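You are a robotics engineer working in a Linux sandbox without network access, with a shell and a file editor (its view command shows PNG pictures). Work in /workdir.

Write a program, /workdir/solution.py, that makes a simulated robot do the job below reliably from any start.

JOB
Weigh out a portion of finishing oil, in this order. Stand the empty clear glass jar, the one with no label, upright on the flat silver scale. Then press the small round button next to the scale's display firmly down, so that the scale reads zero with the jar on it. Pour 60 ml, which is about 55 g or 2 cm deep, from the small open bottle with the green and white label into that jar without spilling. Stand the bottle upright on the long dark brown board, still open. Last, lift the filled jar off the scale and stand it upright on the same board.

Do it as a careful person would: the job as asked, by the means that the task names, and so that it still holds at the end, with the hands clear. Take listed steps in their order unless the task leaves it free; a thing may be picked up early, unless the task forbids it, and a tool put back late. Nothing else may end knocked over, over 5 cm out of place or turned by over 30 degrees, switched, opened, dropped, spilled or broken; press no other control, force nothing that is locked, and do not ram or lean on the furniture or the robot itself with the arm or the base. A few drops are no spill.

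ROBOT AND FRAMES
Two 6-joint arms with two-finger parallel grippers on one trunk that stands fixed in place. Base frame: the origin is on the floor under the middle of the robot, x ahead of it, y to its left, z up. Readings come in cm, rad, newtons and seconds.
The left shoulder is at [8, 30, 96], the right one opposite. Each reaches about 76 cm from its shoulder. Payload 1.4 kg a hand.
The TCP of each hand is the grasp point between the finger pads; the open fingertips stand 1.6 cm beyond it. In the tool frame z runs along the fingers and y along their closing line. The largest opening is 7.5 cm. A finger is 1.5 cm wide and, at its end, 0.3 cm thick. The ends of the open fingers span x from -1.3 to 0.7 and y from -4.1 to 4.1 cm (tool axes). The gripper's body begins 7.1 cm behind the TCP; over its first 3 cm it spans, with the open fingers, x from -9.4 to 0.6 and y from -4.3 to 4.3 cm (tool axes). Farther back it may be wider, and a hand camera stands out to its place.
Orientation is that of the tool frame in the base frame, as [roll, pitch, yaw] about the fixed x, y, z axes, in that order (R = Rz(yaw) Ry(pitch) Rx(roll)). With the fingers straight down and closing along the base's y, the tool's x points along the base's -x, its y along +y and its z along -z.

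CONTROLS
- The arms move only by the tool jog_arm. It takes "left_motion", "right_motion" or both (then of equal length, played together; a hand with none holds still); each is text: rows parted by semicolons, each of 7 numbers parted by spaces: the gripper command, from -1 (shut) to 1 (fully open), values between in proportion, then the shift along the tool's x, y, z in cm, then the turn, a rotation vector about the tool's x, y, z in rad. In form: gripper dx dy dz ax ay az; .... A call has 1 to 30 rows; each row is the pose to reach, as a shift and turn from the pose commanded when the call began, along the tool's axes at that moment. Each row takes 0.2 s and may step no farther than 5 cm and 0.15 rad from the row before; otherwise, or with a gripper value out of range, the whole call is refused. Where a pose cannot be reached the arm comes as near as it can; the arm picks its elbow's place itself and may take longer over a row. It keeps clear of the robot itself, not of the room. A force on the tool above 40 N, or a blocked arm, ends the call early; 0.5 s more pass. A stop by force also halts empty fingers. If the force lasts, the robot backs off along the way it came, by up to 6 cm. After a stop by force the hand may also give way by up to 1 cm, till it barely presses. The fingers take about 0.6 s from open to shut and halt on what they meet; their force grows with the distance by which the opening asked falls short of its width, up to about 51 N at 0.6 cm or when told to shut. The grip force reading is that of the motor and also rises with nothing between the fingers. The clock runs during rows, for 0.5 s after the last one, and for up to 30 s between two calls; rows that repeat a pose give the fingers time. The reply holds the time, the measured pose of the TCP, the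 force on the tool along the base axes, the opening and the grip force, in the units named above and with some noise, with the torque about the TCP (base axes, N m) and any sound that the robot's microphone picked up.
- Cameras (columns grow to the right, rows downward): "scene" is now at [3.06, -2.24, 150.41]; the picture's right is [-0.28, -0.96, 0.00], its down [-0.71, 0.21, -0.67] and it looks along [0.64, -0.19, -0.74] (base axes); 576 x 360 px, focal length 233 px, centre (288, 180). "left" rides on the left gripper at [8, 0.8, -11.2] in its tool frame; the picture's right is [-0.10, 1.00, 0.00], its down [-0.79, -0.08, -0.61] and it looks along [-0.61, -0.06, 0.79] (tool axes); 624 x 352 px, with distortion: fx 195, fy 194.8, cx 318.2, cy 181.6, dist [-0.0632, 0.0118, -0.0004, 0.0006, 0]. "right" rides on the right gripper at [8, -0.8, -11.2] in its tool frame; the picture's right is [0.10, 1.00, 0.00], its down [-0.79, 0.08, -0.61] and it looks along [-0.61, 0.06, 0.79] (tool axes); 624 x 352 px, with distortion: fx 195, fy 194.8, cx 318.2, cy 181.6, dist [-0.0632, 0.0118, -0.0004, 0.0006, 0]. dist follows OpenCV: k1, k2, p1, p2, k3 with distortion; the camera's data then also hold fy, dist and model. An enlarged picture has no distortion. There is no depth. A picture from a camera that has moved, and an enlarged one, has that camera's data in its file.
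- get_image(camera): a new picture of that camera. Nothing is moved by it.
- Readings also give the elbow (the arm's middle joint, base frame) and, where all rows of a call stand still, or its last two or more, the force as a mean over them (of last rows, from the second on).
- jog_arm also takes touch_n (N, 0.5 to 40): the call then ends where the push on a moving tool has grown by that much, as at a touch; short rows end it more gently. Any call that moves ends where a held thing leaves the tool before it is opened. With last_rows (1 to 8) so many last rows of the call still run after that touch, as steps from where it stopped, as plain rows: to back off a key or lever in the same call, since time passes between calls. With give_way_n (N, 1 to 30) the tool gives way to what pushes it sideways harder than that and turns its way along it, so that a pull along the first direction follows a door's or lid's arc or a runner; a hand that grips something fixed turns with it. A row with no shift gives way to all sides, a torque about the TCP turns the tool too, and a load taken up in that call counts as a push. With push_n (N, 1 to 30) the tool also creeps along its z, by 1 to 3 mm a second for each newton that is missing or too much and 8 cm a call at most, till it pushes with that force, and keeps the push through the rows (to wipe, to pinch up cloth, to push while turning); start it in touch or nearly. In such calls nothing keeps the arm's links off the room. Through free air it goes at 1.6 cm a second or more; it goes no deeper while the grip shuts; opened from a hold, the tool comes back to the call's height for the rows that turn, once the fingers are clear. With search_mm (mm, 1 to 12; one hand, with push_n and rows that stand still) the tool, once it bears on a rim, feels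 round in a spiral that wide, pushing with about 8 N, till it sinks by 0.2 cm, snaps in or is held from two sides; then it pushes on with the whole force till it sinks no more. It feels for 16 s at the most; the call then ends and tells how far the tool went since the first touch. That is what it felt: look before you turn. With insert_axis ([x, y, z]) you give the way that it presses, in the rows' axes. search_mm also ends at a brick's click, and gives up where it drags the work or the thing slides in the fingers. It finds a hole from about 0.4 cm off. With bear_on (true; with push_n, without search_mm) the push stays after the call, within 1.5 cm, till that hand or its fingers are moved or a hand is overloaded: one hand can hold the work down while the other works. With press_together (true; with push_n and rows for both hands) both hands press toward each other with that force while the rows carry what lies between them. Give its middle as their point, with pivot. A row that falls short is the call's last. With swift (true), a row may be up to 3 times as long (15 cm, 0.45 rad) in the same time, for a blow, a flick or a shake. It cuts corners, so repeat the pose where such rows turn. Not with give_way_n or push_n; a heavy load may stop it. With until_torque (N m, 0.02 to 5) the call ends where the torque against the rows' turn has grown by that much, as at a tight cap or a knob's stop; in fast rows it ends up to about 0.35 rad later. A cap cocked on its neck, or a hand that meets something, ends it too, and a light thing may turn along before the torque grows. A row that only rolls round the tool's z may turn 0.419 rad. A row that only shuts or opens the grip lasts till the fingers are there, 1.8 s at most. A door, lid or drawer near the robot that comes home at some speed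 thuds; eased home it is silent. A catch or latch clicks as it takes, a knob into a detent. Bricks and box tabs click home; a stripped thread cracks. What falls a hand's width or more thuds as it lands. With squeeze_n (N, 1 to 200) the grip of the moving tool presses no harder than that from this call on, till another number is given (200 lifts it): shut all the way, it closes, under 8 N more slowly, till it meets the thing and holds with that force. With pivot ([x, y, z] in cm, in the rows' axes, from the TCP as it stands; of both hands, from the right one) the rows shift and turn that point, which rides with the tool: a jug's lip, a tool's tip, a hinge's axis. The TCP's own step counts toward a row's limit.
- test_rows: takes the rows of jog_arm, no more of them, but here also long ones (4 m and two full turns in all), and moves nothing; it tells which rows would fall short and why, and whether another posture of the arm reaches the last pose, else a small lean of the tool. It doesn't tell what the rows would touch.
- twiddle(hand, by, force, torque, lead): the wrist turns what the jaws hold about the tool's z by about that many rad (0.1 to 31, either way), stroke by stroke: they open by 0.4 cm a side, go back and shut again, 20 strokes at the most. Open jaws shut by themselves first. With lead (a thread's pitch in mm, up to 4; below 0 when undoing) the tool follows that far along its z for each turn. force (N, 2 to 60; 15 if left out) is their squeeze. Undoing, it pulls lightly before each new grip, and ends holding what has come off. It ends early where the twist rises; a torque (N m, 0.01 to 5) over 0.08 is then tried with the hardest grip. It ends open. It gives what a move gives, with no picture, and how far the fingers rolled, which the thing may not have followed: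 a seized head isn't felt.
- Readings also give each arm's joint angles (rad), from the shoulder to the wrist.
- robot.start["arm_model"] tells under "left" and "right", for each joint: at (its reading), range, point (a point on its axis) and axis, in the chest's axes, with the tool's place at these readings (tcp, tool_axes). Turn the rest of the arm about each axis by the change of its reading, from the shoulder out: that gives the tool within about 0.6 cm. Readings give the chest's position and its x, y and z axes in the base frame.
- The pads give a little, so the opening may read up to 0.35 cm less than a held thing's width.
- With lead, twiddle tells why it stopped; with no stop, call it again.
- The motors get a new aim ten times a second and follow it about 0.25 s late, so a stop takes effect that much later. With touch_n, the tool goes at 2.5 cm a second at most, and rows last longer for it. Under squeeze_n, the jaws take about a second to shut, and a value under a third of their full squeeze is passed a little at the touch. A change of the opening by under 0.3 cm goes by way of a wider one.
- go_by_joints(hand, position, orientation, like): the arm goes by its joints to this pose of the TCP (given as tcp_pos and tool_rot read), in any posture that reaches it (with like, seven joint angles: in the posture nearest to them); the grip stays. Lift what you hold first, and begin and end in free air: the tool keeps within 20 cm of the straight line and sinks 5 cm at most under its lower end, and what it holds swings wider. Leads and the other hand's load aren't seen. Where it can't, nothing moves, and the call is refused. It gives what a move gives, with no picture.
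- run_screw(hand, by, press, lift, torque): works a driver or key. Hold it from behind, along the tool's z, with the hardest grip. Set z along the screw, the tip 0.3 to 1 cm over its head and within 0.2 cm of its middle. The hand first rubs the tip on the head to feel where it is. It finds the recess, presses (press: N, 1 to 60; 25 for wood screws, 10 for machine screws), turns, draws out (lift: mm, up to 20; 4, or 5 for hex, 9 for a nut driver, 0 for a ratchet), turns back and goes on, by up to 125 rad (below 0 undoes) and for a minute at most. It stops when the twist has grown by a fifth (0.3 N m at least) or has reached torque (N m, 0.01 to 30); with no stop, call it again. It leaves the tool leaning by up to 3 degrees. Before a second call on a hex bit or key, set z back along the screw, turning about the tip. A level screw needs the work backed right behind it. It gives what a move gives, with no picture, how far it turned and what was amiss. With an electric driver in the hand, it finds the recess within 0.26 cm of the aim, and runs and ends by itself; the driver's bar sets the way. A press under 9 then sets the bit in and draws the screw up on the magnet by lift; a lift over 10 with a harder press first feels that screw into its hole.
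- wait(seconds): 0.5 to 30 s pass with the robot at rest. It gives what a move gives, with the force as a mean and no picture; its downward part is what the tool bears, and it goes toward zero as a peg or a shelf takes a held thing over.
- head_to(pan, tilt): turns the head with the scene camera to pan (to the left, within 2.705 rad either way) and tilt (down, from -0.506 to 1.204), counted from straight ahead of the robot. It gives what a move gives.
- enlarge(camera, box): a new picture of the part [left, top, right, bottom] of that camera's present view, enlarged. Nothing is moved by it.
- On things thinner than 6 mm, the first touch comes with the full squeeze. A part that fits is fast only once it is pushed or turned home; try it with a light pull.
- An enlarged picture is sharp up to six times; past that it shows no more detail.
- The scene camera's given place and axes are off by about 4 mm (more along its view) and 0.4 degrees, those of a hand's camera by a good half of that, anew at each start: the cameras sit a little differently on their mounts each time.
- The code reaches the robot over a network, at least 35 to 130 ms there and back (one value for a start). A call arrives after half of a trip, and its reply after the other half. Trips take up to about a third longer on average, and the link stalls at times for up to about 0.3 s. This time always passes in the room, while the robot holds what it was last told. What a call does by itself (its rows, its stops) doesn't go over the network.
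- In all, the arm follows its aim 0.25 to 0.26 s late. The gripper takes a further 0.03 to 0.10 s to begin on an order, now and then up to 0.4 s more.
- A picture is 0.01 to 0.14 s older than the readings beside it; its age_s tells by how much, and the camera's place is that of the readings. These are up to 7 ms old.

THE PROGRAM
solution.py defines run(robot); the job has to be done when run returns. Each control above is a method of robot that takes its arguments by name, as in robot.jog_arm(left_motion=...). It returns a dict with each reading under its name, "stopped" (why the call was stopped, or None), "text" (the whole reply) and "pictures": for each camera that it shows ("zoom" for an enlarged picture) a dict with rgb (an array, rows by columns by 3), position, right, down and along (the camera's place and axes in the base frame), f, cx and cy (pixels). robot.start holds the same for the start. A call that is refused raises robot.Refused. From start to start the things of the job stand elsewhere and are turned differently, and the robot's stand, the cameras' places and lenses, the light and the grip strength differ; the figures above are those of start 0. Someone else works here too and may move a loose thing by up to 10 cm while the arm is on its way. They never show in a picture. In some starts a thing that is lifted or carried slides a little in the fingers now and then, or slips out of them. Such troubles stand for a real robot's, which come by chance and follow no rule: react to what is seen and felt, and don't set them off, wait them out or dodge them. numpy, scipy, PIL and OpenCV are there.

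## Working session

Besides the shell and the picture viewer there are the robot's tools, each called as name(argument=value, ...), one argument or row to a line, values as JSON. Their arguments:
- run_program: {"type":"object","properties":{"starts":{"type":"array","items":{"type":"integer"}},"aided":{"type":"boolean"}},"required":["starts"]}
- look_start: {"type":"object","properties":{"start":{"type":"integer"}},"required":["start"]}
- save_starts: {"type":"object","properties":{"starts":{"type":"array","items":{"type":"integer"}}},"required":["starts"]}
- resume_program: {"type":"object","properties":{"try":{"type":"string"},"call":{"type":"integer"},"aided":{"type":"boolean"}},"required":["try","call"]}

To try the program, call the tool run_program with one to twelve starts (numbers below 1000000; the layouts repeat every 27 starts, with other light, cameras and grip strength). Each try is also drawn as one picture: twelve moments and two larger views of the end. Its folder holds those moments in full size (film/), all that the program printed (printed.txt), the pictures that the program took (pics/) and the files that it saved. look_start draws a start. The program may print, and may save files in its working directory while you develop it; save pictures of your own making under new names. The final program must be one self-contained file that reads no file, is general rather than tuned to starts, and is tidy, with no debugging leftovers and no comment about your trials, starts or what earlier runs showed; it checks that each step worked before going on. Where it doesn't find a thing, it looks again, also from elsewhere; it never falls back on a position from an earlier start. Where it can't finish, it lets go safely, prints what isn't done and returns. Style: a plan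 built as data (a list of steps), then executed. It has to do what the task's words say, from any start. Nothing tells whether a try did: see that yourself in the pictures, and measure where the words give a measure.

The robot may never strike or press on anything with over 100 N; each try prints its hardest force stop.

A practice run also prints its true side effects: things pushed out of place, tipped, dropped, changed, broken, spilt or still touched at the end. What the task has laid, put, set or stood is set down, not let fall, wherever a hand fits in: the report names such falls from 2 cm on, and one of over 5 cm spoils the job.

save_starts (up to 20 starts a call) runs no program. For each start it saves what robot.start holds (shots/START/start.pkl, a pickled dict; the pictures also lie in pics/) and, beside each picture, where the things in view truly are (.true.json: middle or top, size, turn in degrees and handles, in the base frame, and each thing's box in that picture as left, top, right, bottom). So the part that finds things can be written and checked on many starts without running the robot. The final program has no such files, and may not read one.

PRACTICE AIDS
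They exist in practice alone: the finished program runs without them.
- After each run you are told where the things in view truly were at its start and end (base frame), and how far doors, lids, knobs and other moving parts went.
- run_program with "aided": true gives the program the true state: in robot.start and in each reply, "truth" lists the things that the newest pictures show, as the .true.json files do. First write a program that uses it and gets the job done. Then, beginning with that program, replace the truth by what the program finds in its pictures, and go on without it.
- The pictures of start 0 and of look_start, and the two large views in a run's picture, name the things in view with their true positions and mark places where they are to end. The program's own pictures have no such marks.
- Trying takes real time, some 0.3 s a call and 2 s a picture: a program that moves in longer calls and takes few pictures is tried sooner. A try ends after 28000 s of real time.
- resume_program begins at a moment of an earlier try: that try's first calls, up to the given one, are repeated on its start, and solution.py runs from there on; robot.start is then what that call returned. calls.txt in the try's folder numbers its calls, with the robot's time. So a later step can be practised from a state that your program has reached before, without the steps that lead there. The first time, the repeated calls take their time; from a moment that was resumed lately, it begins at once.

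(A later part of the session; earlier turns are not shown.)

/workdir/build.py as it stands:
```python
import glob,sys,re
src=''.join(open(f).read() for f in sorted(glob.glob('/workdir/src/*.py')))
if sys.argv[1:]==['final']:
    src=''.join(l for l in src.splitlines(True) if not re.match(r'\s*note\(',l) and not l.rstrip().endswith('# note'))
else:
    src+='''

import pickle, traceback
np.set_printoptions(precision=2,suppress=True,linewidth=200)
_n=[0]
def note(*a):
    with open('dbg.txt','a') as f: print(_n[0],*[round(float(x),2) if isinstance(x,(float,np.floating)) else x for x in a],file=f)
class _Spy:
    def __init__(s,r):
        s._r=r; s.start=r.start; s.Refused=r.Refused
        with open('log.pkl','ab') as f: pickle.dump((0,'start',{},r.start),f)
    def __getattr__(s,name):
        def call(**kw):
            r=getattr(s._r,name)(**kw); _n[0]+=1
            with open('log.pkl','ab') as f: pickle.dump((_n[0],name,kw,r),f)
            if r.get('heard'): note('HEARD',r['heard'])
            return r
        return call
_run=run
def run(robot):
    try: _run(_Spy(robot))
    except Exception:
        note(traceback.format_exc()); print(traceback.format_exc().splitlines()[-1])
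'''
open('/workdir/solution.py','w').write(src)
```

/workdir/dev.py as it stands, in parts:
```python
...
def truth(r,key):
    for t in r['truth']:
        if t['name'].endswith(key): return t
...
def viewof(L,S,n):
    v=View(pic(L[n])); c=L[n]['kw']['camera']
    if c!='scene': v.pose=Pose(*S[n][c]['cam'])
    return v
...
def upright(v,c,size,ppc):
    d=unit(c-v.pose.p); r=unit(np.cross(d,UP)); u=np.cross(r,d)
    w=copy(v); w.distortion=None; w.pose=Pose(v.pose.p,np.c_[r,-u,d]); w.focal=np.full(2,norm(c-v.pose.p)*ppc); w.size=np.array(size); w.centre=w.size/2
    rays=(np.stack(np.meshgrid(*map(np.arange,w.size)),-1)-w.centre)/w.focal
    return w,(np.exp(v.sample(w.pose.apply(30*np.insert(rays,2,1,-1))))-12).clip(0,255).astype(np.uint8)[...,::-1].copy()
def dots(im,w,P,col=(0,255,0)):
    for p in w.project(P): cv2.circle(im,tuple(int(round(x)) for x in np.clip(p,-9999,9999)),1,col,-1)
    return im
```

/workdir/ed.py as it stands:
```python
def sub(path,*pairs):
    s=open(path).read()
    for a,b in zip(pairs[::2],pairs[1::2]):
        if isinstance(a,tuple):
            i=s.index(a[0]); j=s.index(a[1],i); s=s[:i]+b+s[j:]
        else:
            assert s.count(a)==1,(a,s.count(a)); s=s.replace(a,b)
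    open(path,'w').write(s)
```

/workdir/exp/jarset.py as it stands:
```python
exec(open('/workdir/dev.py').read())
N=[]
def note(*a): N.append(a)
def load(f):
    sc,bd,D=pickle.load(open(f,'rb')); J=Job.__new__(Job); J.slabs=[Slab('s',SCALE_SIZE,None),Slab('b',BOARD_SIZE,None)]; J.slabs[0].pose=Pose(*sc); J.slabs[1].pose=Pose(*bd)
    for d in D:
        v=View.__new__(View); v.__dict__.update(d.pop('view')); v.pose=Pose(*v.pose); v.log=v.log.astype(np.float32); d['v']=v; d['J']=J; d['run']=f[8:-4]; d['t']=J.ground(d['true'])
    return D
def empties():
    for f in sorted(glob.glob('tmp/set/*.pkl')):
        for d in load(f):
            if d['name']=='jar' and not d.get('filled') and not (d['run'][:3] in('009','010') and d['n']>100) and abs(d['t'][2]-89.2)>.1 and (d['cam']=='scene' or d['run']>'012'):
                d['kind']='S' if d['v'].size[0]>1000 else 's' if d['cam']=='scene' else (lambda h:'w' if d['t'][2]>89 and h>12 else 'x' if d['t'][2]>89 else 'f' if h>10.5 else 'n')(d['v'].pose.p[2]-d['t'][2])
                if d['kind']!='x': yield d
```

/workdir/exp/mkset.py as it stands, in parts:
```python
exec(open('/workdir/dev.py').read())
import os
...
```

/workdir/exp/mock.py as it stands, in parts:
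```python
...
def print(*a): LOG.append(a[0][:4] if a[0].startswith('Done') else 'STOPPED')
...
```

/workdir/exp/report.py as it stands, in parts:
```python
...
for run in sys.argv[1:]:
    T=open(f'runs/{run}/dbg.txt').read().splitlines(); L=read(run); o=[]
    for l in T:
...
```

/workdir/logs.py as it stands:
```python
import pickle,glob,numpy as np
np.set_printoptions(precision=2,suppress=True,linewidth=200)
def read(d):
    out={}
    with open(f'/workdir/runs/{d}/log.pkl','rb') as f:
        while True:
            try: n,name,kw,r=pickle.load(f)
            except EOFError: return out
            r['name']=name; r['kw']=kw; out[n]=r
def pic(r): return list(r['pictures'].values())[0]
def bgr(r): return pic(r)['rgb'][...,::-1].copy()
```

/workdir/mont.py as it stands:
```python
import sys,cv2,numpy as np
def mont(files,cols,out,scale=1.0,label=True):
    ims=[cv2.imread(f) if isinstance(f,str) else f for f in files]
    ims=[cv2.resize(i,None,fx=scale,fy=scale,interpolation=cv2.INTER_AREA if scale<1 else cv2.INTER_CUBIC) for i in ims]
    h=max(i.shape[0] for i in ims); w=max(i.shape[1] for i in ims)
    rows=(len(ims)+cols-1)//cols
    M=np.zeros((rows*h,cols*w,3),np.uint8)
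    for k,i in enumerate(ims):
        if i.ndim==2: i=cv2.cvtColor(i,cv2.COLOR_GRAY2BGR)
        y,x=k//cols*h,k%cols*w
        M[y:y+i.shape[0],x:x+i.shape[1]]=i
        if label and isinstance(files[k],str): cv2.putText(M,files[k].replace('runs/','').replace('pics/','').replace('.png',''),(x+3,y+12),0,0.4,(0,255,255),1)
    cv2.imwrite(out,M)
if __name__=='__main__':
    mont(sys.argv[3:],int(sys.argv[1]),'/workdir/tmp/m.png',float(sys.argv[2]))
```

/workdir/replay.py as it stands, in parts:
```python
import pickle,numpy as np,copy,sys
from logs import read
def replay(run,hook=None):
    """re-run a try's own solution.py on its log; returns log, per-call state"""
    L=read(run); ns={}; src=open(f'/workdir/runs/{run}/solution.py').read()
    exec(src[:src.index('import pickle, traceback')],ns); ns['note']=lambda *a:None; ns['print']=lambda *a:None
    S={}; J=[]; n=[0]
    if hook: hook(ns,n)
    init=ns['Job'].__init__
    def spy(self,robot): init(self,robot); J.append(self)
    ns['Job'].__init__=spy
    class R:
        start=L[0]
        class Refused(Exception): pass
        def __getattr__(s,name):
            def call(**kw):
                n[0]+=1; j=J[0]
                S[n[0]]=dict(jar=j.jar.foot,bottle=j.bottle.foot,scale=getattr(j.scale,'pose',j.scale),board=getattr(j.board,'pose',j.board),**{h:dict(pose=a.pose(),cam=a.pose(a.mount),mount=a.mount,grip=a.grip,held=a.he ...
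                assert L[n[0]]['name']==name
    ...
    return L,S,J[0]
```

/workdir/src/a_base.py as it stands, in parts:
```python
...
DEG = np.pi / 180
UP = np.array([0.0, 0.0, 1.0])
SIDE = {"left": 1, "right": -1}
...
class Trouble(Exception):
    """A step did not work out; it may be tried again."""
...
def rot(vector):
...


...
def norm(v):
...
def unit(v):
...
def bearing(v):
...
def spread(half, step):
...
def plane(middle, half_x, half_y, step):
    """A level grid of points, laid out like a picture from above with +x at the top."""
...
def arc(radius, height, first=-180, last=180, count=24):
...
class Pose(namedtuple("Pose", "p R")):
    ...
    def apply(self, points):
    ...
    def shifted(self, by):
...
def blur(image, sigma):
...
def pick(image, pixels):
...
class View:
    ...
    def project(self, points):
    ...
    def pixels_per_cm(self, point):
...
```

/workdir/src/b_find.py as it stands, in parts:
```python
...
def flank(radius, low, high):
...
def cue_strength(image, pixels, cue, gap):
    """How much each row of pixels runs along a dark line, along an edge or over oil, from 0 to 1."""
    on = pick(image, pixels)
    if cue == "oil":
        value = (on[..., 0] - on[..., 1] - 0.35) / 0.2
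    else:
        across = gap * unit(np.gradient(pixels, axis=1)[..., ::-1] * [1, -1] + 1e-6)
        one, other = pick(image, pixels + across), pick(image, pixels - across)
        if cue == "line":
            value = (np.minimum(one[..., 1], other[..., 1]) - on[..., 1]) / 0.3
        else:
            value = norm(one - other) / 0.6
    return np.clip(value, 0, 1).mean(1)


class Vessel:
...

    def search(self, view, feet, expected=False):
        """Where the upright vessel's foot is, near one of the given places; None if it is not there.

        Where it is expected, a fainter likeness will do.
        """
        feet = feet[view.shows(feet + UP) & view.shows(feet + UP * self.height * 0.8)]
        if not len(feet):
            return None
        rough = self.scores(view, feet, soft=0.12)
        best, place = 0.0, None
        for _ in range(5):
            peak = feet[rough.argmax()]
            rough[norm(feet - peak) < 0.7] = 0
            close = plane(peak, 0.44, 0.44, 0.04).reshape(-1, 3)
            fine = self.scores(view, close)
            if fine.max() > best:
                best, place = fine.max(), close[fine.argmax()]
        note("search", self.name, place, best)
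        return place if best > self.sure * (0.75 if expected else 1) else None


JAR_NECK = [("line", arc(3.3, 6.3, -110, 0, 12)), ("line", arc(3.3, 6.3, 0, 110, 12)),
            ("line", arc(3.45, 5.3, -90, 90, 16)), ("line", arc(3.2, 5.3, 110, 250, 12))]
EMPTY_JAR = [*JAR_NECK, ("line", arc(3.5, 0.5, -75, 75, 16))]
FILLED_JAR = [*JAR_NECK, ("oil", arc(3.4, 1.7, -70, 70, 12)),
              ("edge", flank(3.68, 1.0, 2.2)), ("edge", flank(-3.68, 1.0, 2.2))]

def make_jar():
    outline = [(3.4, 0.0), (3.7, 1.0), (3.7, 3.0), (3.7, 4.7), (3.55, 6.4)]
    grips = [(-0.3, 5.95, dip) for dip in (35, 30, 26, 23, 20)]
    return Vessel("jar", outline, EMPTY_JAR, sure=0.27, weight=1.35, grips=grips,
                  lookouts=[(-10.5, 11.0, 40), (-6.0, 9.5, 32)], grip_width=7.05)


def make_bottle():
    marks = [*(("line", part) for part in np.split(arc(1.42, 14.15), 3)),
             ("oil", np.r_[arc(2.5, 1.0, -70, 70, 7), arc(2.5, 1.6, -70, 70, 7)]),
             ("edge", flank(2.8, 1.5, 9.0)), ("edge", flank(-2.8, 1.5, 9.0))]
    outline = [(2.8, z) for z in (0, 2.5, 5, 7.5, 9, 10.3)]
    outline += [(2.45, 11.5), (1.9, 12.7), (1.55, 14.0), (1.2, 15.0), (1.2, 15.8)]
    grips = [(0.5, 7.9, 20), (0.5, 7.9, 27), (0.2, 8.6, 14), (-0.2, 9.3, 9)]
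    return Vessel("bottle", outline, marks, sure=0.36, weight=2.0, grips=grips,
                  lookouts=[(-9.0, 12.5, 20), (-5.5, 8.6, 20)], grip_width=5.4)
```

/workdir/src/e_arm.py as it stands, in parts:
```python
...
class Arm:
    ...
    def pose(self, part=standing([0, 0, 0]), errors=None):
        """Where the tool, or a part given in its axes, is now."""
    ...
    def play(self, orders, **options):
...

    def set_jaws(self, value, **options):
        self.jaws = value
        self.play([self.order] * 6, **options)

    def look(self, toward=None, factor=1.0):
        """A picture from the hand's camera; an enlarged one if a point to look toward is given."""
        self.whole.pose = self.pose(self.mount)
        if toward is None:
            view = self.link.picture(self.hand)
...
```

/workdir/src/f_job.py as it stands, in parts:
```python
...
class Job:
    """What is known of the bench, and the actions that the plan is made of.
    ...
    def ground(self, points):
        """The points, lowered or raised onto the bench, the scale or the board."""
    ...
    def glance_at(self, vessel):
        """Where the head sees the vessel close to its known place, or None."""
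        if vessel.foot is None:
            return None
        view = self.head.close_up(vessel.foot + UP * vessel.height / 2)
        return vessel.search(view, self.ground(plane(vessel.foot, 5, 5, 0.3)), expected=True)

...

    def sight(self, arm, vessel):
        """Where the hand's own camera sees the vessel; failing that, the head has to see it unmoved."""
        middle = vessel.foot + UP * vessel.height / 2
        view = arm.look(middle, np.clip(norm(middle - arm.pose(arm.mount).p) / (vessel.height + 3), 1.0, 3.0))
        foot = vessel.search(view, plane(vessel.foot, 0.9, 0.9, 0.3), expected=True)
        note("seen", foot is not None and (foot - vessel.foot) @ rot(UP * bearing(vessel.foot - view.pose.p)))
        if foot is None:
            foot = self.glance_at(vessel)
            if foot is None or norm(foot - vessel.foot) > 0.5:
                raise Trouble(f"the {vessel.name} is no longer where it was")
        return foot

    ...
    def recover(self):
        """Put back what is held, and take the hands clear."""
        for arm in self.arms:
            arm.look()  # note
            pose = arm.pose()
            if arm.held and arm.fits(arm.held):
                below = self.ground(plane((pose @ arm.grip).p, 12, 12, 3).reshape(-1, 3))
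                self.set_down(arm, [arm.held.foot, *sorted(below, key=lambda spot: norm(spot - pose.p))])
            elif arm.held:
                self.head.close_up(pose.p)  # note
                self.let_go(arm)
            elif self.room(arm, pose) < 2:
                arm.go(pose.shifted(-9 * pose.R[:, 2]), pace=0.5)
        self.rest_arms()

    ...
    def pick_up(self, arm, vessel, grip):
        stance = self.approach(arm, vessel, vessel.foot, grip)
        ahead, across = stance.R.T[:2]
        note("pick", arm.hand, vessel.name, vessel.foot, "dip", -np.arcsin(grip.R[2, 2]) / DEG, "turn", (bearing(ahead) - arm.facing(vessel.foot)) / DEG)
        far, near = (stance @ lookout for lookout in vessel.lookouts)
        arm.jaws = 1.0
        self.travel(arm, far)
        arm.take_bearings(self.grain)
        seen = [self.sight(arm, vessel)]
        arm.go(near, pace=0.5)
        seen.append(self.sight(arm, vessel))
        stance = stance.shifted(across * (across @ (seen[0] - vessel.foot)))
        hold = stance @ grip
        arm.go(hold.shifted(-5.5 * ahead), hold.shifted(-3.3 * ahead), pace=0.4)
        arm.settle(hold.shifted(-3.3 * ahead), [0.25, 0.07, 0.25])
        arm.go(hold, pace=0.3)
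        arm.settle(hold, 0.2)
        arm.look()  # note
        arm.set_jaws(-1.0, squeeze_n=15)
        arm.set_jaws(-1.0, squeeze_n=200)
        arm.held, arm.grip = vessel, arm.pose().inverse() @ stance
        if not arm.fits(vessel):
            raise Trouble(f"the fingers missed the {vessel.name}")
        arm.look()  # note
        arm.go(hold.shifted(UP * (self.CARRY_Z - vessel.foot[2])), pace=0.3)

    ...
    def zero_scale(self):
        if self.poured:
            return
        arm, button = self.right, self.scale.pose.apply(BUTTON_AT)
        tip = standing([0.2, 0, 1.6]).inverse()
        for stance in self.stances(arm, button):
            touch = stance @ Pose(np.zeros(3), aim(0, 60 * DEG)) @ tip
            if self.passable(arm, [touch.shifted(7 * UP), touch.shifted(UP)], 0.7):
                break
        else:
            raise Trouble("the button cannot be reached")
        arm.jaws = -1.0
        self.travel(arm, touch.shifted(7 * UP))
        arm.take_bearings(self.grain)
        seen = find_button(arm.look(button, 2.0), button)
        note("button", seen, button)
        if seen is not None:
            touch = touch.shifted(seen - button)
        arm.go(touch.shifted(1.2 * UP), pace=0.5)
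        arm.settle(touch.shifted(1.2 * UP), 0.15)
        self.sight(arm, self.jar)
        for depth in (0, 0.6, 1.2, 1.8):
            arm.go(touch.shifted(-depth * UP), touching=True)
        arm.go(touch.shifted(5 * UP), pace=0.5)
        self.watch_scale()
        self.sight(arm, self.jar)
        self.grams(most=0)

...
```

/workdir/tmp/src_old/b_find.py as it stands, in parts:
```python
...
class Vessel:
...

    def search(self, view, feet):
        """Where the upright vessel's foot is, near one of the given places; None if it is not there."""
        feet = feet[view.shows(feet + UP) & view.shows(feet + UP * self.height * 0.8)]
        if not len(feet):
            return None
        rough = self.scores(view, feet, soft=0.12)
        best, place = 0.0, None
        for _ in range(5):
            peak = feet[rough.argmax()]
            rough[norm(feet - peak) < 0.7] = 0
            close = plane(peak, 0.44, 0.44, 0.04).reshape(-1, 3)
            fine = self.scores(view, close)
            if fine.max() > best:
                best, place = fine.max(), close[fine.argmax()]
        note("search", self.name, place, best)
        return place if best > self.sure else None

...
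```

View /workdir/tmp/m.png

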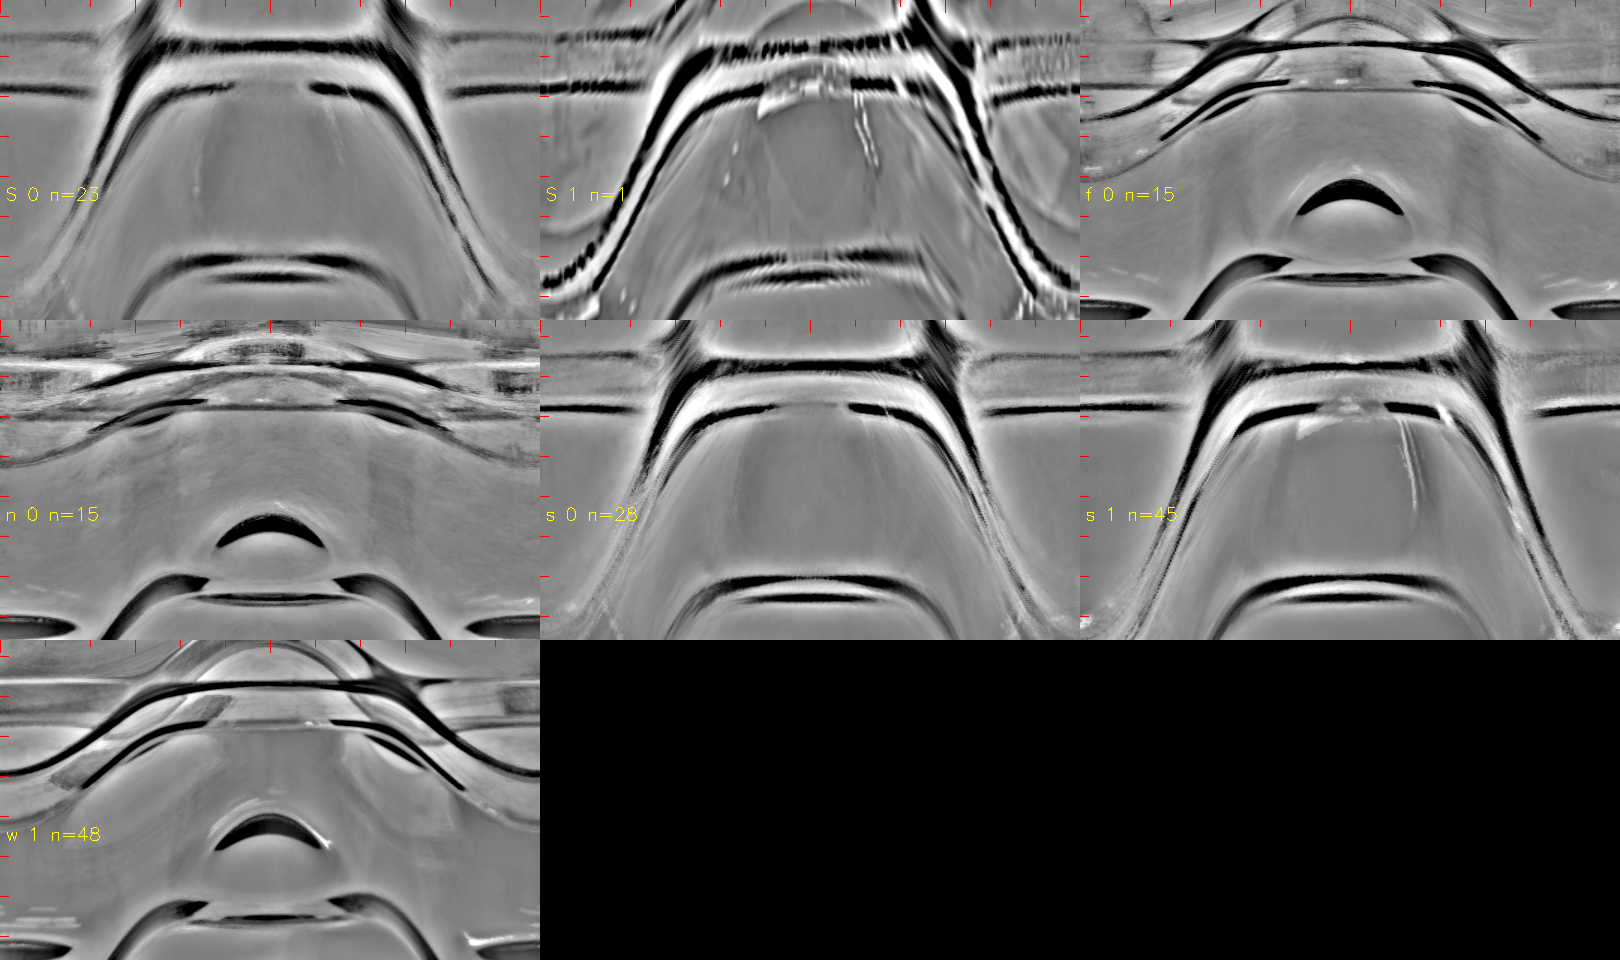

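```bash
cd /workdir && cat > exp/jaropt.py <<'E'
exec(open('/workdir/exp/jarset.py').read())
V=make_jar(); D=[]
for d in empties():
    v=d['v']; sc=v.pixels_per_cm(d['t']); d['im']=blur(v.log,max(.6,.05*sc)); d['gap']=.25*sc; V.search(v,plane(d['t'],.0,.0,.3)); d['p']=N[-1][2]
    if N[-1][3]>0.19 and d['kind']!='S': D.append(d)
M=dict(rim=[3.3,6.3,0,105],sh=[3.5,5.4,35,90],foot=[3.4,.95,35,70],front=[3.3,.45,0,35],back=[3.2,5.3,125,180])
def val(d,r,z,a,b):
    v=d['v']; side=unit(np.cross(UP,v.pose.p-d['p'])); F=np.stack([np.cross(side,UP),side,UP])
    return cue_strength(d['im'],v.project(d['p']+np.array([arc(r,z,a,b,10),arc(r,z,-b,-a,10)])@F),'line',d['gap'])
for it in range(2):
    for k,m in M.items():
        best=max(((np.mean([np.log(val(d,m[0]+dr,m[1]+dz,*m[2:])+.05) for d in D[::2]]),dr,dz) for dr in spread(.15,.05) for dz in spread(.15,.05)))
        m[0]+=best[1]; m[1]+=best[2]
        if it: print(k,np.round(m,2),{kind:np.percentile([val(d,*m) for d in D if d['kind']==kind],[5,50]).round(2).tolist() for kind in 'sfnw'})
    V.marks=[('line',arc(m[0],m[1],s*m[2],s*m[3],10)) for m in M.values() for s in (1,-1)]
    for d in D: V.search(d['v'],plane(d['p'],.0,.0,.3)); d['p']=N[-1][2]
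E
time python3 exp/jaropt.py
```

```text
rim [  3.45   6.3    0.   105.  ] {'s': [0.76, 1.0], 'f': [0.7, 0.9], 'n': [0.3, 0.49], 'w': [0.61, 0.95]}
sh [ 3.6   5.45 35.   90.  ] {'s': [0.43, 0.7], 'f': [0.51, 0.84], 'n': [0.32, 0.56], 'w': [0.67, 0.81]}
foot [ 3.4   0.85 35.   70.  ] {'s': [0.65, 0.94], 'f': [0.76, 0.85], 'n': [0.66, 0.81], 'w': [0.64, 0.87]}
front [ 3.4   0.45  0.   35.  ] {'s': [0.17, 0.64], 'f': [0.95, 1.0], 'n': [0.36, 0.98], 'w': [0.61, 0.89]}
back [  3.15   5.35 125.   180.  ] {'s': [0.58, 1.0], 'f': [0.37, 0.61], 'n': [0.0, 0.01], 'w': [0.0, 0.22]}
real	0m21.738s
user	0m20.787s
sys	0m0.962s
```

```bash
cd /workdir && cat > exp/jarcmp.py <<'E'
exec(open('/workdir/exp/jarset.py').read())
def pair(r,z,a,b,n=8): return [('line',arc(r,z,s*a,s*b,n)) for s in (1,-1)]
rim,sh,foot=pair(3.45,6.3,0,105,10),pair(3.6,5.45,35,90),pair(3.4,.85,35,70,6)
front=[('line',arc(3.4,.45,-35,35,10))]; back=[('line',arc(3.15,5.35,110,250,12))]
C={'old':EMPTY_JAR,'6':rim+sh+foot,'6f':rim+sh+foot+front,'6fb':rim+sh+foot+front+back}
V=make_jar(); R={}
for d in empties():
    v,t,J=d['v'],d['t'],d['J']
    G=J.ground(Job.WORK_AREA) if d['kind']=='S' else J.ground(plane(t,11,11,.3)); G=G[norm(G-t)>(2 if d['cam']=='scene' else 4)]
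    for k,m in C.items():
        V.marks=m; V.search(v,plane(t,.9,.9,.3)); p,a=N[-1][2:]; V.search(v,G); b=N[-1][3]
        R.setdefault((k,d['kind']),[]).append([a,b,*((p-t)@rot(UP*bearing(t-v.pose.p)))[:2]])
for k in sorted(R,key=lambda k:k[::-1]):
    r=np.array(R[k]); print(k,len(r),'true',np.sort(r[:,0])[[0,1,2,len(r)//2]],'false',np.sort(r[:,1])[[len(r)//2,-2,-1]],'err',r[:,2:].mean(0),r[:,2:].std(0))
E
time python3 exp/jarcmp.py
```

```text
('6', 'S') 24 true [0.75 0.76 0.79 0.87] false [0.19 0.24 0.25] err [-0.05 -0.01] [0.13 0.12]
('6f', 'S') 24 true [0.57 0.59 0.67 0.83] false [0.16 0.24 0.24] err [-0.03 -0.01] [0.13 0.12]
('6fb', 'S') 24 true [0.56 0.57 0.58 0.84] false [0.14 0.18 0.19] err [-0.03 -0.01] [0.13 0.12]
('old', 'S') 24 true [0.29 0.31 0.34 0.45] false [0.13 0.16 0.16] err [-0.04 -0.  ] [0.14 0.15]
('6', 'f') 15 true [0.67 0.79 0.82 0.9 ] false [0.12 0.14 0.14] err [-0.05  0.05] [0.15 0.15]
('6f', 'f') 15 true [0.7  0.82 0.84 0.91] false [0.11 0.13 0.14] err [-0.06  0.04] [0.15 0.15]
('6fb', 'f') 15 true [0.64 0.75 0.79 0.84] false [0.11 0.14 0.14] err [-0.08  0.04] [0.14 0.15]
('old', 'f') 15 true [0.48 0.5  0.53 0.56] false [0.18 0.19 0.2 ] err [-0.14  0.05] [0.13 0.15]
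('6', 'n') 15 true [0.44 0.49 0.52 0.63] false [0.17 0.22 0.23] err [-0.05 -0.04] [0.17 0.16]
('6f', 'n') 15 true [0.28 0.54 0.57 0.67] false [0.14 0.18 0.2 ] err [-0.08 -0.03] [0.16 0.18]
('6fb', 'n') 15 true [0.31 0.39 0.39 0.45] false [0.15 0.16 0.18] err [-0.09 -0.02] [0.16 0.17]
('old', 'n') 15 true [0.24 0.28 0.29 0.35] false [0.21 0.27 0.28] err [-0.12 -0.05] [0.27 0.37]
('6', 's') 73 true [0.54 0.59 0.66 0.86] false [0.2  0.27 0.27] err [-0.04  0.01] [0.11 0.09]
('6f', 's') 73 true [0.57 0.6  0.63 0.82] false [0.18 0.26 0.26] err [-0.04  0.01] [0.1  0.09]
('6fb', 's') 73 true [0.48 0.48 0.53 0.83] false [0.15 0.2  0.2 ] err [-0.03  0.01] [0.11 0.08]
('old', 's') 73 true [0.26 0.27 0.31 0.46] false [0.15 0.18 0.2 ] err [-0.05 -0.02] [0.11 0.1 ]
('6', 'w') 48 true [0.72 0.73 0.73 0.88] false [0.12 0.17 0.17] err [ 0.04 -0.12] [0.11 0.08]
('6f', 'w') 48 true [0.71 0.72 0.74 0.88] false [0.11 0.15 0.16] err [ 0.04 -0.12] [0.11 0.08]
('6fb', 'w') 48 true [0.44 0.45 0.45 0.76] false [0.11 0.16 0.16] err [ 0.05 -0.12] [0.12 0.08]
('old', 'w') 48 true [0.2  0.21 0.23 0.43] false [0.15 0.2  0.21] err [-0.01 -0.19] [0.15 0.13]
real	1m21.347s
user	1m21.041s
sys	0m0.359s
```

```bash
cd /workdir && cat > exp/cmp2.py <<'E'
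exec(open('/workdir/exp/jarset.py').read())
def pair(r,z,a,b,n=8): return [('line',arc(r,z,s*a,s*b,n)) for s in (1,-1)]
rim,sh=pair(3.45,6.3,0,105),pair(3.6,5.45,35,90)
B=make_bottle().marks
C={'jar':{'old':FILLED_JAR,'new':rim+sh+FILLED_JAR[4:],'oil':rim+sh+FILLED_JAR[4:5]},
   'bottle':{'old':B}}
for r,z in ((1.42,14.3),(1.5,14.15),(1.35,14.15)): C['bottle'][f'{r},{z}']=[*(("line", part) for part in np.split(arc(r,z), 3))]+B[3:]
VS={'jar':make_jar(),'bottle':make_bottle()}; R={}
for f in sorted(glob.glob('tmp/set/01[134]*.pkl')):
  for d in load(f):
    if d['name']=='jar' and not d.get('filled'): continue
    v,t,J=d['v'],d['t'],d['J']; V=VS[d['name']]; h=v.pose.p[2]-t[2]
    kind='S' if v.size[0]>1000 else 's%.0f'%t[2] if d['cam']=='scene' else 'f' if h>(10.5 if d['name']=='jar' else 7) else 'n'
    G=J.ground(Job.WORK_AREA) if kind=='S' else J.ground(plane(t,11,11,.3)); G=G[norm(G-t)>(2 if d['cam']=='scene' else 4)]
    for k,m in C[d['name']].items():
        V.marks=m; V.search(v,plane(t,.9,.9,.3)); p,a=N[-1][2:]; V.search(v,G); b=N[-1][3]
        R.setdefault((d['name'],kind,k),[]).append([a,b,*((p-t)@rot(UP*bearing(t-v.pose.p)))[:2]])
for k in sorted(R):
    r=np.array(R[k]); print(*k,len(r),'true',np.sort(r[:,0])[[0,1,len(r)//2]],'false',np.sort(r[:,1])[[len(r)//2,-2,-1]],'err',r[:,2:].mean(0),r[:,2:].std(0))
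E
time python3 exp/cmp2.py
```

```text
bottle S 1.35,14.15 20 true [0.41 0.45 0.61] false [0.24 0.31 0.33] err [-0.04  0.03] [0.17 0.12]
bottle S 1.42,14.3 20 true [0.41 0.42 0.6 ] false [0.23 0.27 0.32] err [-0.2   0.04] [0.19 0.12]
bottle S 1.5,14.15 20 true [0.31 0.33 0.43] false [0.23 0.27 0.31] err [-0.08  0.02] [0.19 0.15]
bottle S old 20 true [0.44 0.47 0.61] false [0.23 0.29 0.32] err [-0.02  0.04] [0.19 0.12]
bottle f 1.35,14.15 20 true [0.51 0.58 0.78] false [0.24 0.32 0.33] err [ 0.14 -0.02] [0.63 0.17]
bottle f 1.42,14.3 20 true [0.51 0.54 0.76] false [0.23 0.3  0.31] err [ 0.63 -0.03] [0.55 0.18]
bottle f 1.5,14.15 20 true [0.36 0.45 0.66] false [0.23 0.29 0.34] err [ 0.12 -0.04] [0.57 0.2 ]
bottle f old 20 true [0.44 0.51 0.76] false [0.24 0.3  0.31] err [ 0.1  -0.03] [0.6  0.18]
bottle n 1.35,14.15 20 true [0.72 0.77 0.85] false [0.23 0.35 0.42] err [-0.11  0.08] [0.4  0.19]
bottle n 1.42,14.3 20 true [0.7  0.77 0.86] false [0.23 0.27 0.38] err [0.17 0.09] [0.39 0.2 ]
bottle n 1.5,14.15 20 true [0.48 0.57 0.73] false [0.21 0.25 0.38] err [-0.04  0.09] [0.34 0.17]
bottle n old 20 true [0.67 0.74 0.84] false [0.23 0.32 0.38] err [-0.12  0.1 ] [0.36 0.18]
bottle s88 1.35,14.15 35 true [0.4  0.4  0.57] false [0.24 0.34 0.34] err [-0.03  0.04] [0.15 0.12]
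bottle s88 1.42,14.3 35 true [0.41 0.41 0.53] false [0.23 0.28 0.3 ] err [-0.19  0.04] [0.17 0.12]
bottle s88 1.5,14.15 35 true [0.32 0.32 0.45] false [0.23 0.3  0.33] err [-0.08  0.02] [0.16 0.14]
bottle s88 old 35 true [0.45 0.45 0.57] false [0.23 0.31 0.32] err [-0.02  0.04] [0.16 0.12]
bottle s89 1.35,14.15 41 true [0.54 0.57 0.65] false [0.22 0.4  0.4 ] err [0.09 0.08] [0.32 0.16]
bottle s89 1.42,14.3 41 true [0.5  0.5  0.63] false [0.22 0.32 0.33] err [-0.13  0.07] [0.34 0.17]
bottle s89 1.5,14.15 41 true [0.4  0.41 0.53] false [0.21 0.31 0.31] err [0.04 0.08] [0.33 0.16]
bottle s89 old 41 true [0.53 0.54 0.66] false [0.21 0.33 0.33] err [0.1  0.07] [0.34 0.17]
jar f new 11 true [0.65 0.7  0.76] false [0.22 0.23 0.26] err [ 0.16 -0.02] [0.14 0.12]
jar f oil 11 true [0.66 0.72 0.78] false [0.2  0.24 0.24] err [ 0.16 -0.03] [0.14 0.12]
jar f old 11 true [0.56 0.56 0.58] false [0.25 0.27 0.27] err [0.14 0.06] [0.18 0.15]
jar n new 11 true [0.59 0.61 0.64] false [0.28 0.31 0.33] err [0.45 0.14] [0.2  0.18]
jar n oil 11 true [0.48 0.51 0.55] false [0.3  0.34 0.35] err [0.46 0.13] [0.19 0.17]
jar n old 11 true [0.45 0.49 0.55] false [0.27 0.31 0.31] err [0.56 0.18] [0.24 0.18]
jar s89 new 22 true [0.49 0.51 0.61] false [0.3  0.34 0.35] err [0.09 0.06] [0.17 0.15]
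jar s89 oil 22 true [0.43 0.44 0.54] false [0.21 0.24 0.24] err [0.09 0.05] [0.16 0.16]
jar s89 old 22 true [0.38 0.39 0.44] false [0.25 0.31 0.32] err [0.03 0.13] [0.22 0.22]
jar s90 new 11 true [0.43 0.5  0.57] false [0.24 0.28 0.3 ] err [ 0.09 -0.02] [0.04 0.07]
jar s90 oil 11 true [0.52 0.53 0.6 ] false [0.16 0.18 0.2 ] err [0.06 0.01] [0.03 0.05]
jar s90 old 11 true [0.4  0.42 0.45] false [0.22 0.25 0.25] err [ 0.01 -0.01] [0.09 0.15]
real	1m11.951s
user	1m10.844s
sys	0m0.325s
```

```bash
cd /workdir && python3 - <<'E'
exec(open('/workdir/exp/jarset.py').read())
def pair(r,z,a,b,n=8): return [('line',arc(r,z,s*a,s*b,n)) for s in (1,-1)]
VS={'jar':make_jar(),'bottle':make_bottle()}; VS['jar'].marks=pair(3.45,6.3,0,105)+pair(3.6,5.45,35,90)+FILLED_JAR[4:]
R={}; acc={}
for f in sorted(glob.glob('tmp/set/01[134]*.pkl')):
  for d in load(f):
    if d['name']=='jar' and not d.get('filled'): continue
    v,t=d['v'],d['t']; V=VS[d['name']]; h=v.pose.p[2]-t[2]
    kind='s%.0f'%t[2] if d['cam']=='scene' else 'f' if h>(10.5 if d['name']=='jar' else 7) else 'n'
    V.search(v,plane(t,.9,.9,.3)); p=N[-1][2]; sc=v.pixels_per_cm(t); im=blur(v.log,max(.6,.05*sc))
    side=unit(np.cross(UP,v.pose.p-p)); F=np.stack([np.cross(side,UP),side,UP])
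    R.setdefault((d['name'],kind),[]).append([cue_strength(im,v.project(p+c[None]@F),cue,.25*sc)[0] for cue,c in V.marks])
    w,u=upright(v,p+UP*V.height/2,(200,380),20); acc.setdefault((d['name'],kind),[]).append(u.copy()); 
    if len(acc[d['name'],kind])==1: acc[d['name'],kind,'x']=(w,np.concatenate([p+c@F for _,c in V.marks]))
ims=[]
for k in sorted(R):
    print(k,np.min(R[k],0),np.median(R[k],0)); ims.append(dots(np.median(acc[k],0).astype(np.uint8),*acc[(*k,'x')]))
mont(ims,8,'tmp/m.png',1)
E
```

```text
('bottle', 'f') [0.13 0.64 0.09 0.37 0.69 0.74] [0.55 1.   0.49 0.79 0.91 0.89]
('bottle', 'n') [0.42 0.95 0.49 0.46 0.71 0.64] [0.77 1.   0.71 0.85 0.84 0.89]
('bottle', 's88') [0.7  0.92 0.82 0.   0.43 0.7 ] [0.98 1.   0.99 0.04 0.94 0.87]
('bottle', 's89') [0.43 0.91 0.76 0.03 0.4  0.71] [1.   1.   0.99 0.11 0.8  0.88]
('jar', 'f') [0.88 0.9  0.38 0.65 0.31 0.5  0.57] [0.96 1.   0.63 0.78 0.6  0.63 0.76]
('jar', 'n') [0.32 0.35 0.3  0.49 0.57 0.86 0.76] [0.41 0.38 0.47 0.59 0.82 0.96 0.95]
('jar', 's89') [0.26 0.42 0.51 0.72 0.09 0.13 0.83] [0.45 0.67 0.65 0.83 0.36 0.92 1.  ]
('jar', 's90') [0.42 0.45 0.38 0.5  0.2  0.23 0.22] [0.76 0.7  0.7  0.62 0.43 0.42 0.69]
```

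View /workdir/tmp/m.png

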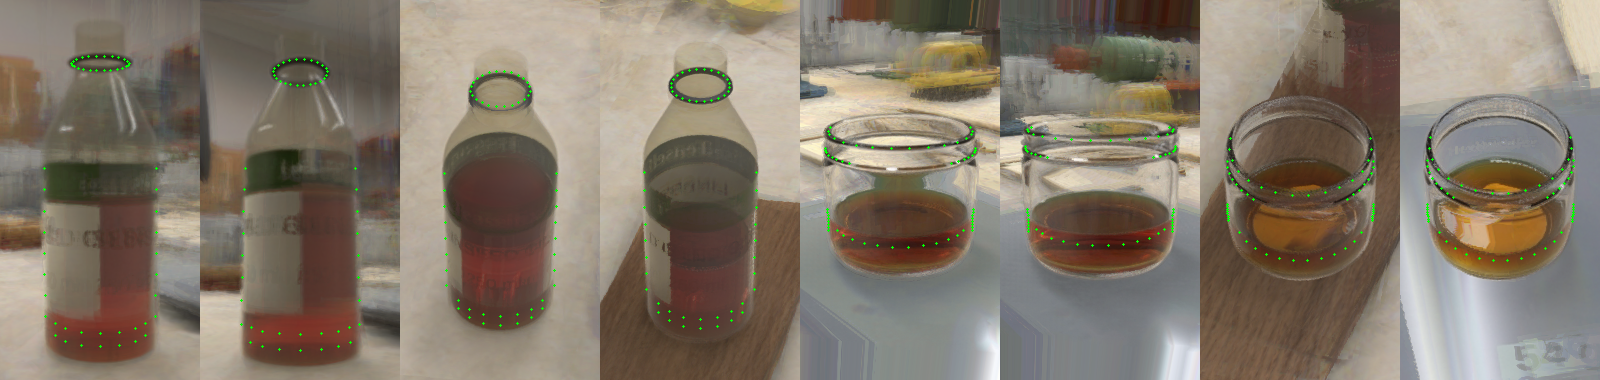

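```bash
cd /workdir && cat > exp/cmp2.py <<'E'
exec(open('/workdir/exp/jarset.py').read())
def pair(r,z,a,b,n=8): return [('line',arc(r,z,s*a,s*b,n)) for s in (1,-1)]
_cs=cue_strength
def cue_strength(image,pixels,cue,gap):
    if isinstance(cue,float): on=pick(image,pixels); return np.clip((on[...,0]-on[...,1]-cue)/.2,0,1).mean(1)
    return _cs(image,pixels,cue,gap)
rim,sh=pair(3.45,6.3,0,105),pair(3.6,5.45,35,90)
B=make_bottle().marks
C={'jar':{},'bottle':{}}
for t in (.15,.22):
    C['jar'][f'{t}']=rim+sh+[(t,arc(3.2,2.0,-70,70,12))]+FILLED_JAR[5:]
    C['jar'][f'{t}o']=rim+sh+[(t,arc(3.2,2.0,0,s*70,6)) for s in (1,-1)]
    C['bottle'][f'{t}']=B[:3]+[(t,B[3][1])]+B[4:]
    C['bottle'][f'{t}q']=pair(1.42,14.15,0,60,6)+pair(1.42,14.15,60,150,6)+[(t,arc(2.5,1.6,-60,60,10))]+B[4:]
VS={'jar':make_jar(),'bottle':make_bottle()}; R={}
for f in sorted(glob.glob('tmp/set/01[134]*.pkl')):
  for d in load(f):
    if d['name']=='jar' and not d.get('filled'): continue
    v,t,J=d['v'],d['t'],d['J']; V=VS[d['name']]; h=v.pose.p[2]-t[2]
    kind='s' if d['cam']=='scene' else 'h'
    G=J.ground(Job.WORK_AREA) if v.size[0]>1000 else J.ground(plane(t,11,11,.3)); G=G[norm(G-t)>(2 if d['cam']=='scene' else 4)]
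    for k,m in C[d['name']].items():
        V.marks=m; V.search(v,plane(t,.9,.9,.3)); p,a=N[-1][2:]; V.search(v,G); b=N[-1][3]
        R.setdefault((d['name'],kind,k),[]).append([a,b,*((p-t)@rot(UP*bearing(t-v.pose.p)))[:2]])
for k in sorted(R):
    r=np.array(R[k]); print(*k,len(r),'true',np.sort(r[:,0])[[0,1,len(r)//2]],'false',np.sort(r[:,1])[[len(r)//2,-2,-1]],'err',r[:,2:].mean(0),r[:,2:].std(0))
E
time python3 exp/cmp2.py
```

```text
bottle h 0.15 40 true [0.51 0.53 0.82] false [0.29 0.44 0.45] err [-0.03  0.03] [0.52 0.19]
bottle h 0.15q 40 true [0.44 0.57 0.82] false [0.28 0.39 0.4 ] err [0.01 0.03] [0.5 0.2]
bottle h 0.22 40 true [0.5  0.53 0.82] false [0.24 0.39 0.41] err [-0.02  0.03] [0.51 0.2 ]
bottle h 0.22q 40 true [0.44 0.57 0.82] false [0.26 0.37 0.4 ] err [0.01 0.03] [0.5 0.2]
bottle s 0.15 96 true [0.77 0.78 0.89] false [0.28 0.38 0.38] err [0.   0.05] [0.26 0.14]
bottle s 0.15q 96 true [0.82 0.82 0.91] false [0.27 0.34 0.35] err [-0.    0.05] [0.26 0.15]
bottle s 0.22 96 true [0.69 0.7  0.82] false [0.25 0.37 0.37] err [0.02 0.05] [0.26 0.14]
bottle s 0.22q 96 true [0.77 0.78 0.87] false [0.26 0.34 0.35] err [0.   0.05] [0.26 0.15]
jar h 0.15 22 true [0.58 0.61 0.74] false [0.32 0.37 0.41] err [0.27 0.06] [0.23 0.17]
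jar h 0.15o 22 true [0.52 0.55 0.76] false [0.31 0.38 0.45] err [0.22 0.06] [0.2  0.18]
jar h 0.22 22 true [0.57 0.59 0.73] false [0.29 0.34 0.35] err [0.24 0.06] [0.21 0.18]
jar h 0.22o 22 true [0.5  0.53 0.73] false [0.23 0.29 0.31] err [0.18 0.06] [0.18 0.18]
jar s 0.15 33 true [0.45 0.52 0.65] false [0.34 0.4  0.41] err [0.05 0.03] [0.15 0.13]
jar s 0.15o 33 true [0.47 0.48 0.64] false [0.3  0.35 0.35] err [0.04 0.03] [0.15 0.13]
jar s 0.22 33 true [0.42 0.48 0.6 ] false [0.33 0.39 0.39] err [0.01 0.03] [0.19 0.13]
jar s 0.22o 33 true [0.35 0.36 0.56] false [0.27 0.32 0.33] err [-0.03  0.04] [0.31 0.14]
real	1m8.479s
user	1m8.145s
sys	0m0.378s
```

```bash
cd /workdir && sed -i 's/on\[...,0\]-on\[...,1\]-cue/on[...,0]-on[...,1:].mean(-1)-cue/; s/for t in (.15,.22)/for t in (.26,)/; s/arc(3.2,2.0/arc(3.3,1.7/g' exp/cmp2.py && python3 exp/cmp2.py
```

```text
bottle h 0.26 40 true [0.51 0.53 0.82] false [0.3  0.44 0.44] err [-0.03  0.03] [0.52 0.19]
bottle h 0.26q 40 true [0.44 0.57 0.82] false [0.29 0.39 0.41] err [0.01 0.03] [0.5 0.2]
bottle s 0.26 96 true [0.74 0.75 0.86] false [0.29 0.37 0.38] err [0.   0.05] [0.26 0.14]
bottle s 0.26q 96 true [0.8  0.8  0.89] false [0.27 0.34 0.35] err [-0.    0.05] [0.26 0.15]
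jar h 0.26 22 true [0.6  0.63 0.75] false [0.33 0.39 0.43] err [0.3  0.06] [0.22 0.17]
jar h 0.26o 22 true [0.56 0.59 0.8 ] false [0.34 0.39 0.4 ] err [0.31 0.05] [0.22 0.17]
jar s 0.26 33 true [0.47 0.53 0.71] false [0.34 0.4  0.4 ] err [0.06 0.03] [0.15 0.13]
jar s 0.26o 33 true [0.62 0.62 0.7 ] false [0.29 0.34 0.34] err [0.05 0.03] [0.14 0.13]
```

```bash
cd /workdir && python3 - <<'E'
from ed import sub
sub('src/b_find.py',
'value = (on[..., 0] - on[..., 1] - 0.35) / 0.2','value = (on[..., 0] - on[..., 1:].mean(-1) - 0.26) / 0.2',
'def cue_strength(','''def both_sides(*marks):
    return [(cue, curve * [1, side, 1]) for cue, curve in marks for side in (1, -1)]


def cue_strength(''',
('    def search(self','        feet = feet[view'),'''    def search(self, view, feet):
        """Where the upright vessel's foot is, near one of the given places; None if it is not there.

        At its known place, a fainter likeness will do.
        """
''',
'        return place if best > self.sure *','        expected = self.foot is not None and norm(place - self.foot) < 1.0\n        return place if best > self.sure *',
('JAR_NECK =','def make_jar'),'''JAR_NECK = [("line", arc(3.45, 6.3, 0, 105, 10)), ("line", arc(3.6, 5.45, 35, 90, 8))]
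EMPTY_JAR = both_sides(*JAR_NECK, ("line", arc(3.4, 0.85, 35, 70, 6)))
FILLED_JAR = both_sides(*JAR_NECK, ("oil", arc(3.3, 1.7, 0, 70, 6)))


''','sure=0.27,','sure=0.45,','sure=0.36,','sure=0.55,',
('    marks = [*(("line"','    outline = [(2.8'),'''    marks = both_sides(("line", arc(1.42, 14.15, 0, 60, 6)), ("line", arc(1.42, 14.15, 60, 150, 6)),
                       ("edge", flank(2.8, 1.5, 9.0))) + [("oil", arc(2.5, 1.6, -60, 60, 10))]
''')
sub('src/e_arm.py',
'''    def set_jaws(self, value, **options):
        self.jaws = value
        self.play([self.order] * 6, **options)
''','''    def set_jaws(self, value, **options):
        self.jaws = value
        self.play([self.order] * 6, **options)

    def ease(self, by):
        """Take back that much of an order to go down, so as to press less."""
        self.play([self.order.shifted(by * UP)] * 2)
''')
sub('src/f_job.py',
'5, 5, 0.3)), expected=True)','11, 11, 0.3)))','0.9, 0.9, 0.3), expected=True)','0.6, 0.6, 0.3))',
'    def sight(self','''    def confirm(self, vessel):
        """The head has to see the vessel at its known place."""
        foot = self.glance_at(vessel)
        if foot is None or norm(foot - vessel.foot) > 0.5:
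            raise Trouble(f"the {vessel.name} is no longer where it was")
        return foot

    def sight(self''',
('''        if foot is None:
            foot = self.glance_at''','    # -----'),'''        return self.confirm(vessel) if foot is None else foot

''',
'(seen[0] - vessel.foot)','(np.mean(seen, 0) - vessel.foot)',
'''                arm.look()  # note
                return self.let_go''','''                arm.ease(0.6)
                arm.look()  # note
                return self.let_go''',
'''0.15)
        self.sight(arm, self.jar)''','''0.15)
        self.confirm(self.jar)''')
E
python3 build.py; grep -h "TROUBLE.*held" runs/01*/dbg.txt | cut -c1-90; python3 - <<'E'
exec(open('/workdir/dev.py').read())
import os
for run in sorted(r for r in os.listdir('runs') if r[:3] in('011','013','014')):
    L,S,J=replay(run); last=None; o=[]
    for n in range(1,max(S)):
        for h in SIDE:
            s=S[n+1][h]; t=s['held'] and truth(L[n],s['held'])
            if not t: continue
            B=Pose(*s['pose'])@Pose(*s['grip']); c=B.apply([0,0,t['size'][2]/2]); d=(np.array(t['centre'])-c)
            v=np.r_[d,(t.get('tilt',0)-np.arccos(min(1,B.R[2,2]))/DEG)/10]
            if last and last[0]==(h,s['held']) and n-last[2]<4 and norm(v-last[1])>0.55: o.append(f"{n}{h[0]}{s['held'][0]} z{c[2]-t['size'][2]/2:.1f} {(v-last[1]).round(1)}")
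            last=((h,s['held']),v,n)
    if o: print(run,*o)
E
```

```text
40 TROUBLE the right arm was stopped: stopped in row 8 (right hand): the held thing left t
47 TROUBLE the right arm was stopped: stopped in row 8 (right hand): the held thing left t
122 TROUBLE the left arm was stopped: stopped in row 6 (left hand): the held thing left th
47 TROUBLE the right arm was stopped: stopped in row 9 (right hand): the held thing left t
48 TROUBLE the right arm was stopped: stopped in row 9 (right hand): the held thing left t
011_start1 41rj z91.8 [-0.1 -0.7  0.2  0.1]
011_start4 40rj z92.4 [-0.9 -0.1 -4.4 -0.1] 100lb z91.2 [0.5 0.6 0.7 0.1] 107lb z92.0 [-0.9 -0.2 -1.1 -0.1] 109lb z91.5 [-0.2 -1.   0.1 -0.1] 138lj z91.9 [-0.2 -0.5  0.4 -0.1] 141lj z89.6 [-0.2  0.3 -0.5  0.1]
011_start6 47rj z92.0 [-0.2 -0.9 -4.  -0.1] 108lb z91.0 [ 0.2  0.4  0.4 -0. ] 115lb z91.6 [-0.1 -0.2 -0.7 -0. ]
011_start7 118lj z91.7 [0.4 0.3 0.3 0.1]
011_start8 122lj z92.8 [-0.1 -0.1 -3.  -0.1]
013_start9 47rj z92.7 [-0.9 -0.  -4.7 -0.1]
014_start11 48rj z92.8 [-0.9 -0.1 -4.8 -0.2] 72rj z91.9 [ 0.3 -0.1 -0.7  0.1]
```

```bash
cd /workdir && python3 - <<'E'
exec(open('/workdir/dev.py').read())
N=[]
def note(*a): N.append(a)
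import os
V=make_jar()
for run in sorted(r for r in os.listdir('runs') if r[:3] in('014',)):
    L,S,J=replay(run); T=open(f'runs/{run}/dbg.txt').read().splitlines()
    l=next(l for l in T if ' TILT ' in l and int(l.split()[4])>20); n=int(l.split()[0]); o=[l.split()[4]]
    m=next(int(l.split()[0]) for l in T if 'search jar' in l and int(l.split()[0])>n)
    for k in (n+1,n+3,m):
        v=viewof(L,S,k)
        for V.marks in (EMPTY_JAR,FILLED_JAR): V.search(v,plane(S[n]['jar'],.6,.6,.3)); o.append(round(N[-1][3],2))
        o.append('|')
    for n in range(2,max(S)):
        for h in SIDE:
            if S[n+1][h]['held'] and not S[n][h]['held']:
                t=truth(L[n+2],S[n+1][h]['held']); o.append(round(t['centre'][2]-t['size'][2]/2,1))
    print(run,*o)
    if run.endswith(('28','9')): print(int(l.split()[0]))
E
```

```text
014_start11 21 0.52 0.71 | 0.19 0.33 | 0.2 0.7 | 88.0 91.4 91.1 91.1
014_start13 23 0.56 0.43 | 0.28 0.6 | 0.17 0.74 | 90.7 91.4 91.1
014_start15 21 0.66 0.77 | 0.24 0.46 | 0.45 0.8 | 91.5 91.7 91.0
014_start16 21 0.78 0.87 | 0.52 0.82 | 0.21 0.85 | 91.3 90.9 90.5
014_start28 22 0.3 0.62 | 0.12 0.29 | 0.2 0.79 | 91.3 91.3 91.6
131
014_start32 22 0.72 0.87 | 0.23 0.5 | 0.21 0.86 | 91.5 91.1 90.9
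014_start33 21 0.72 0.77 | 0.28 0.54 | 0.28 0.72 | 91.7 91.7 91.3
014_start9 23 0.52 0.84 | 0.19 0.45 | 0.21 0.71 | 91.4 91.4 90.8
131
```

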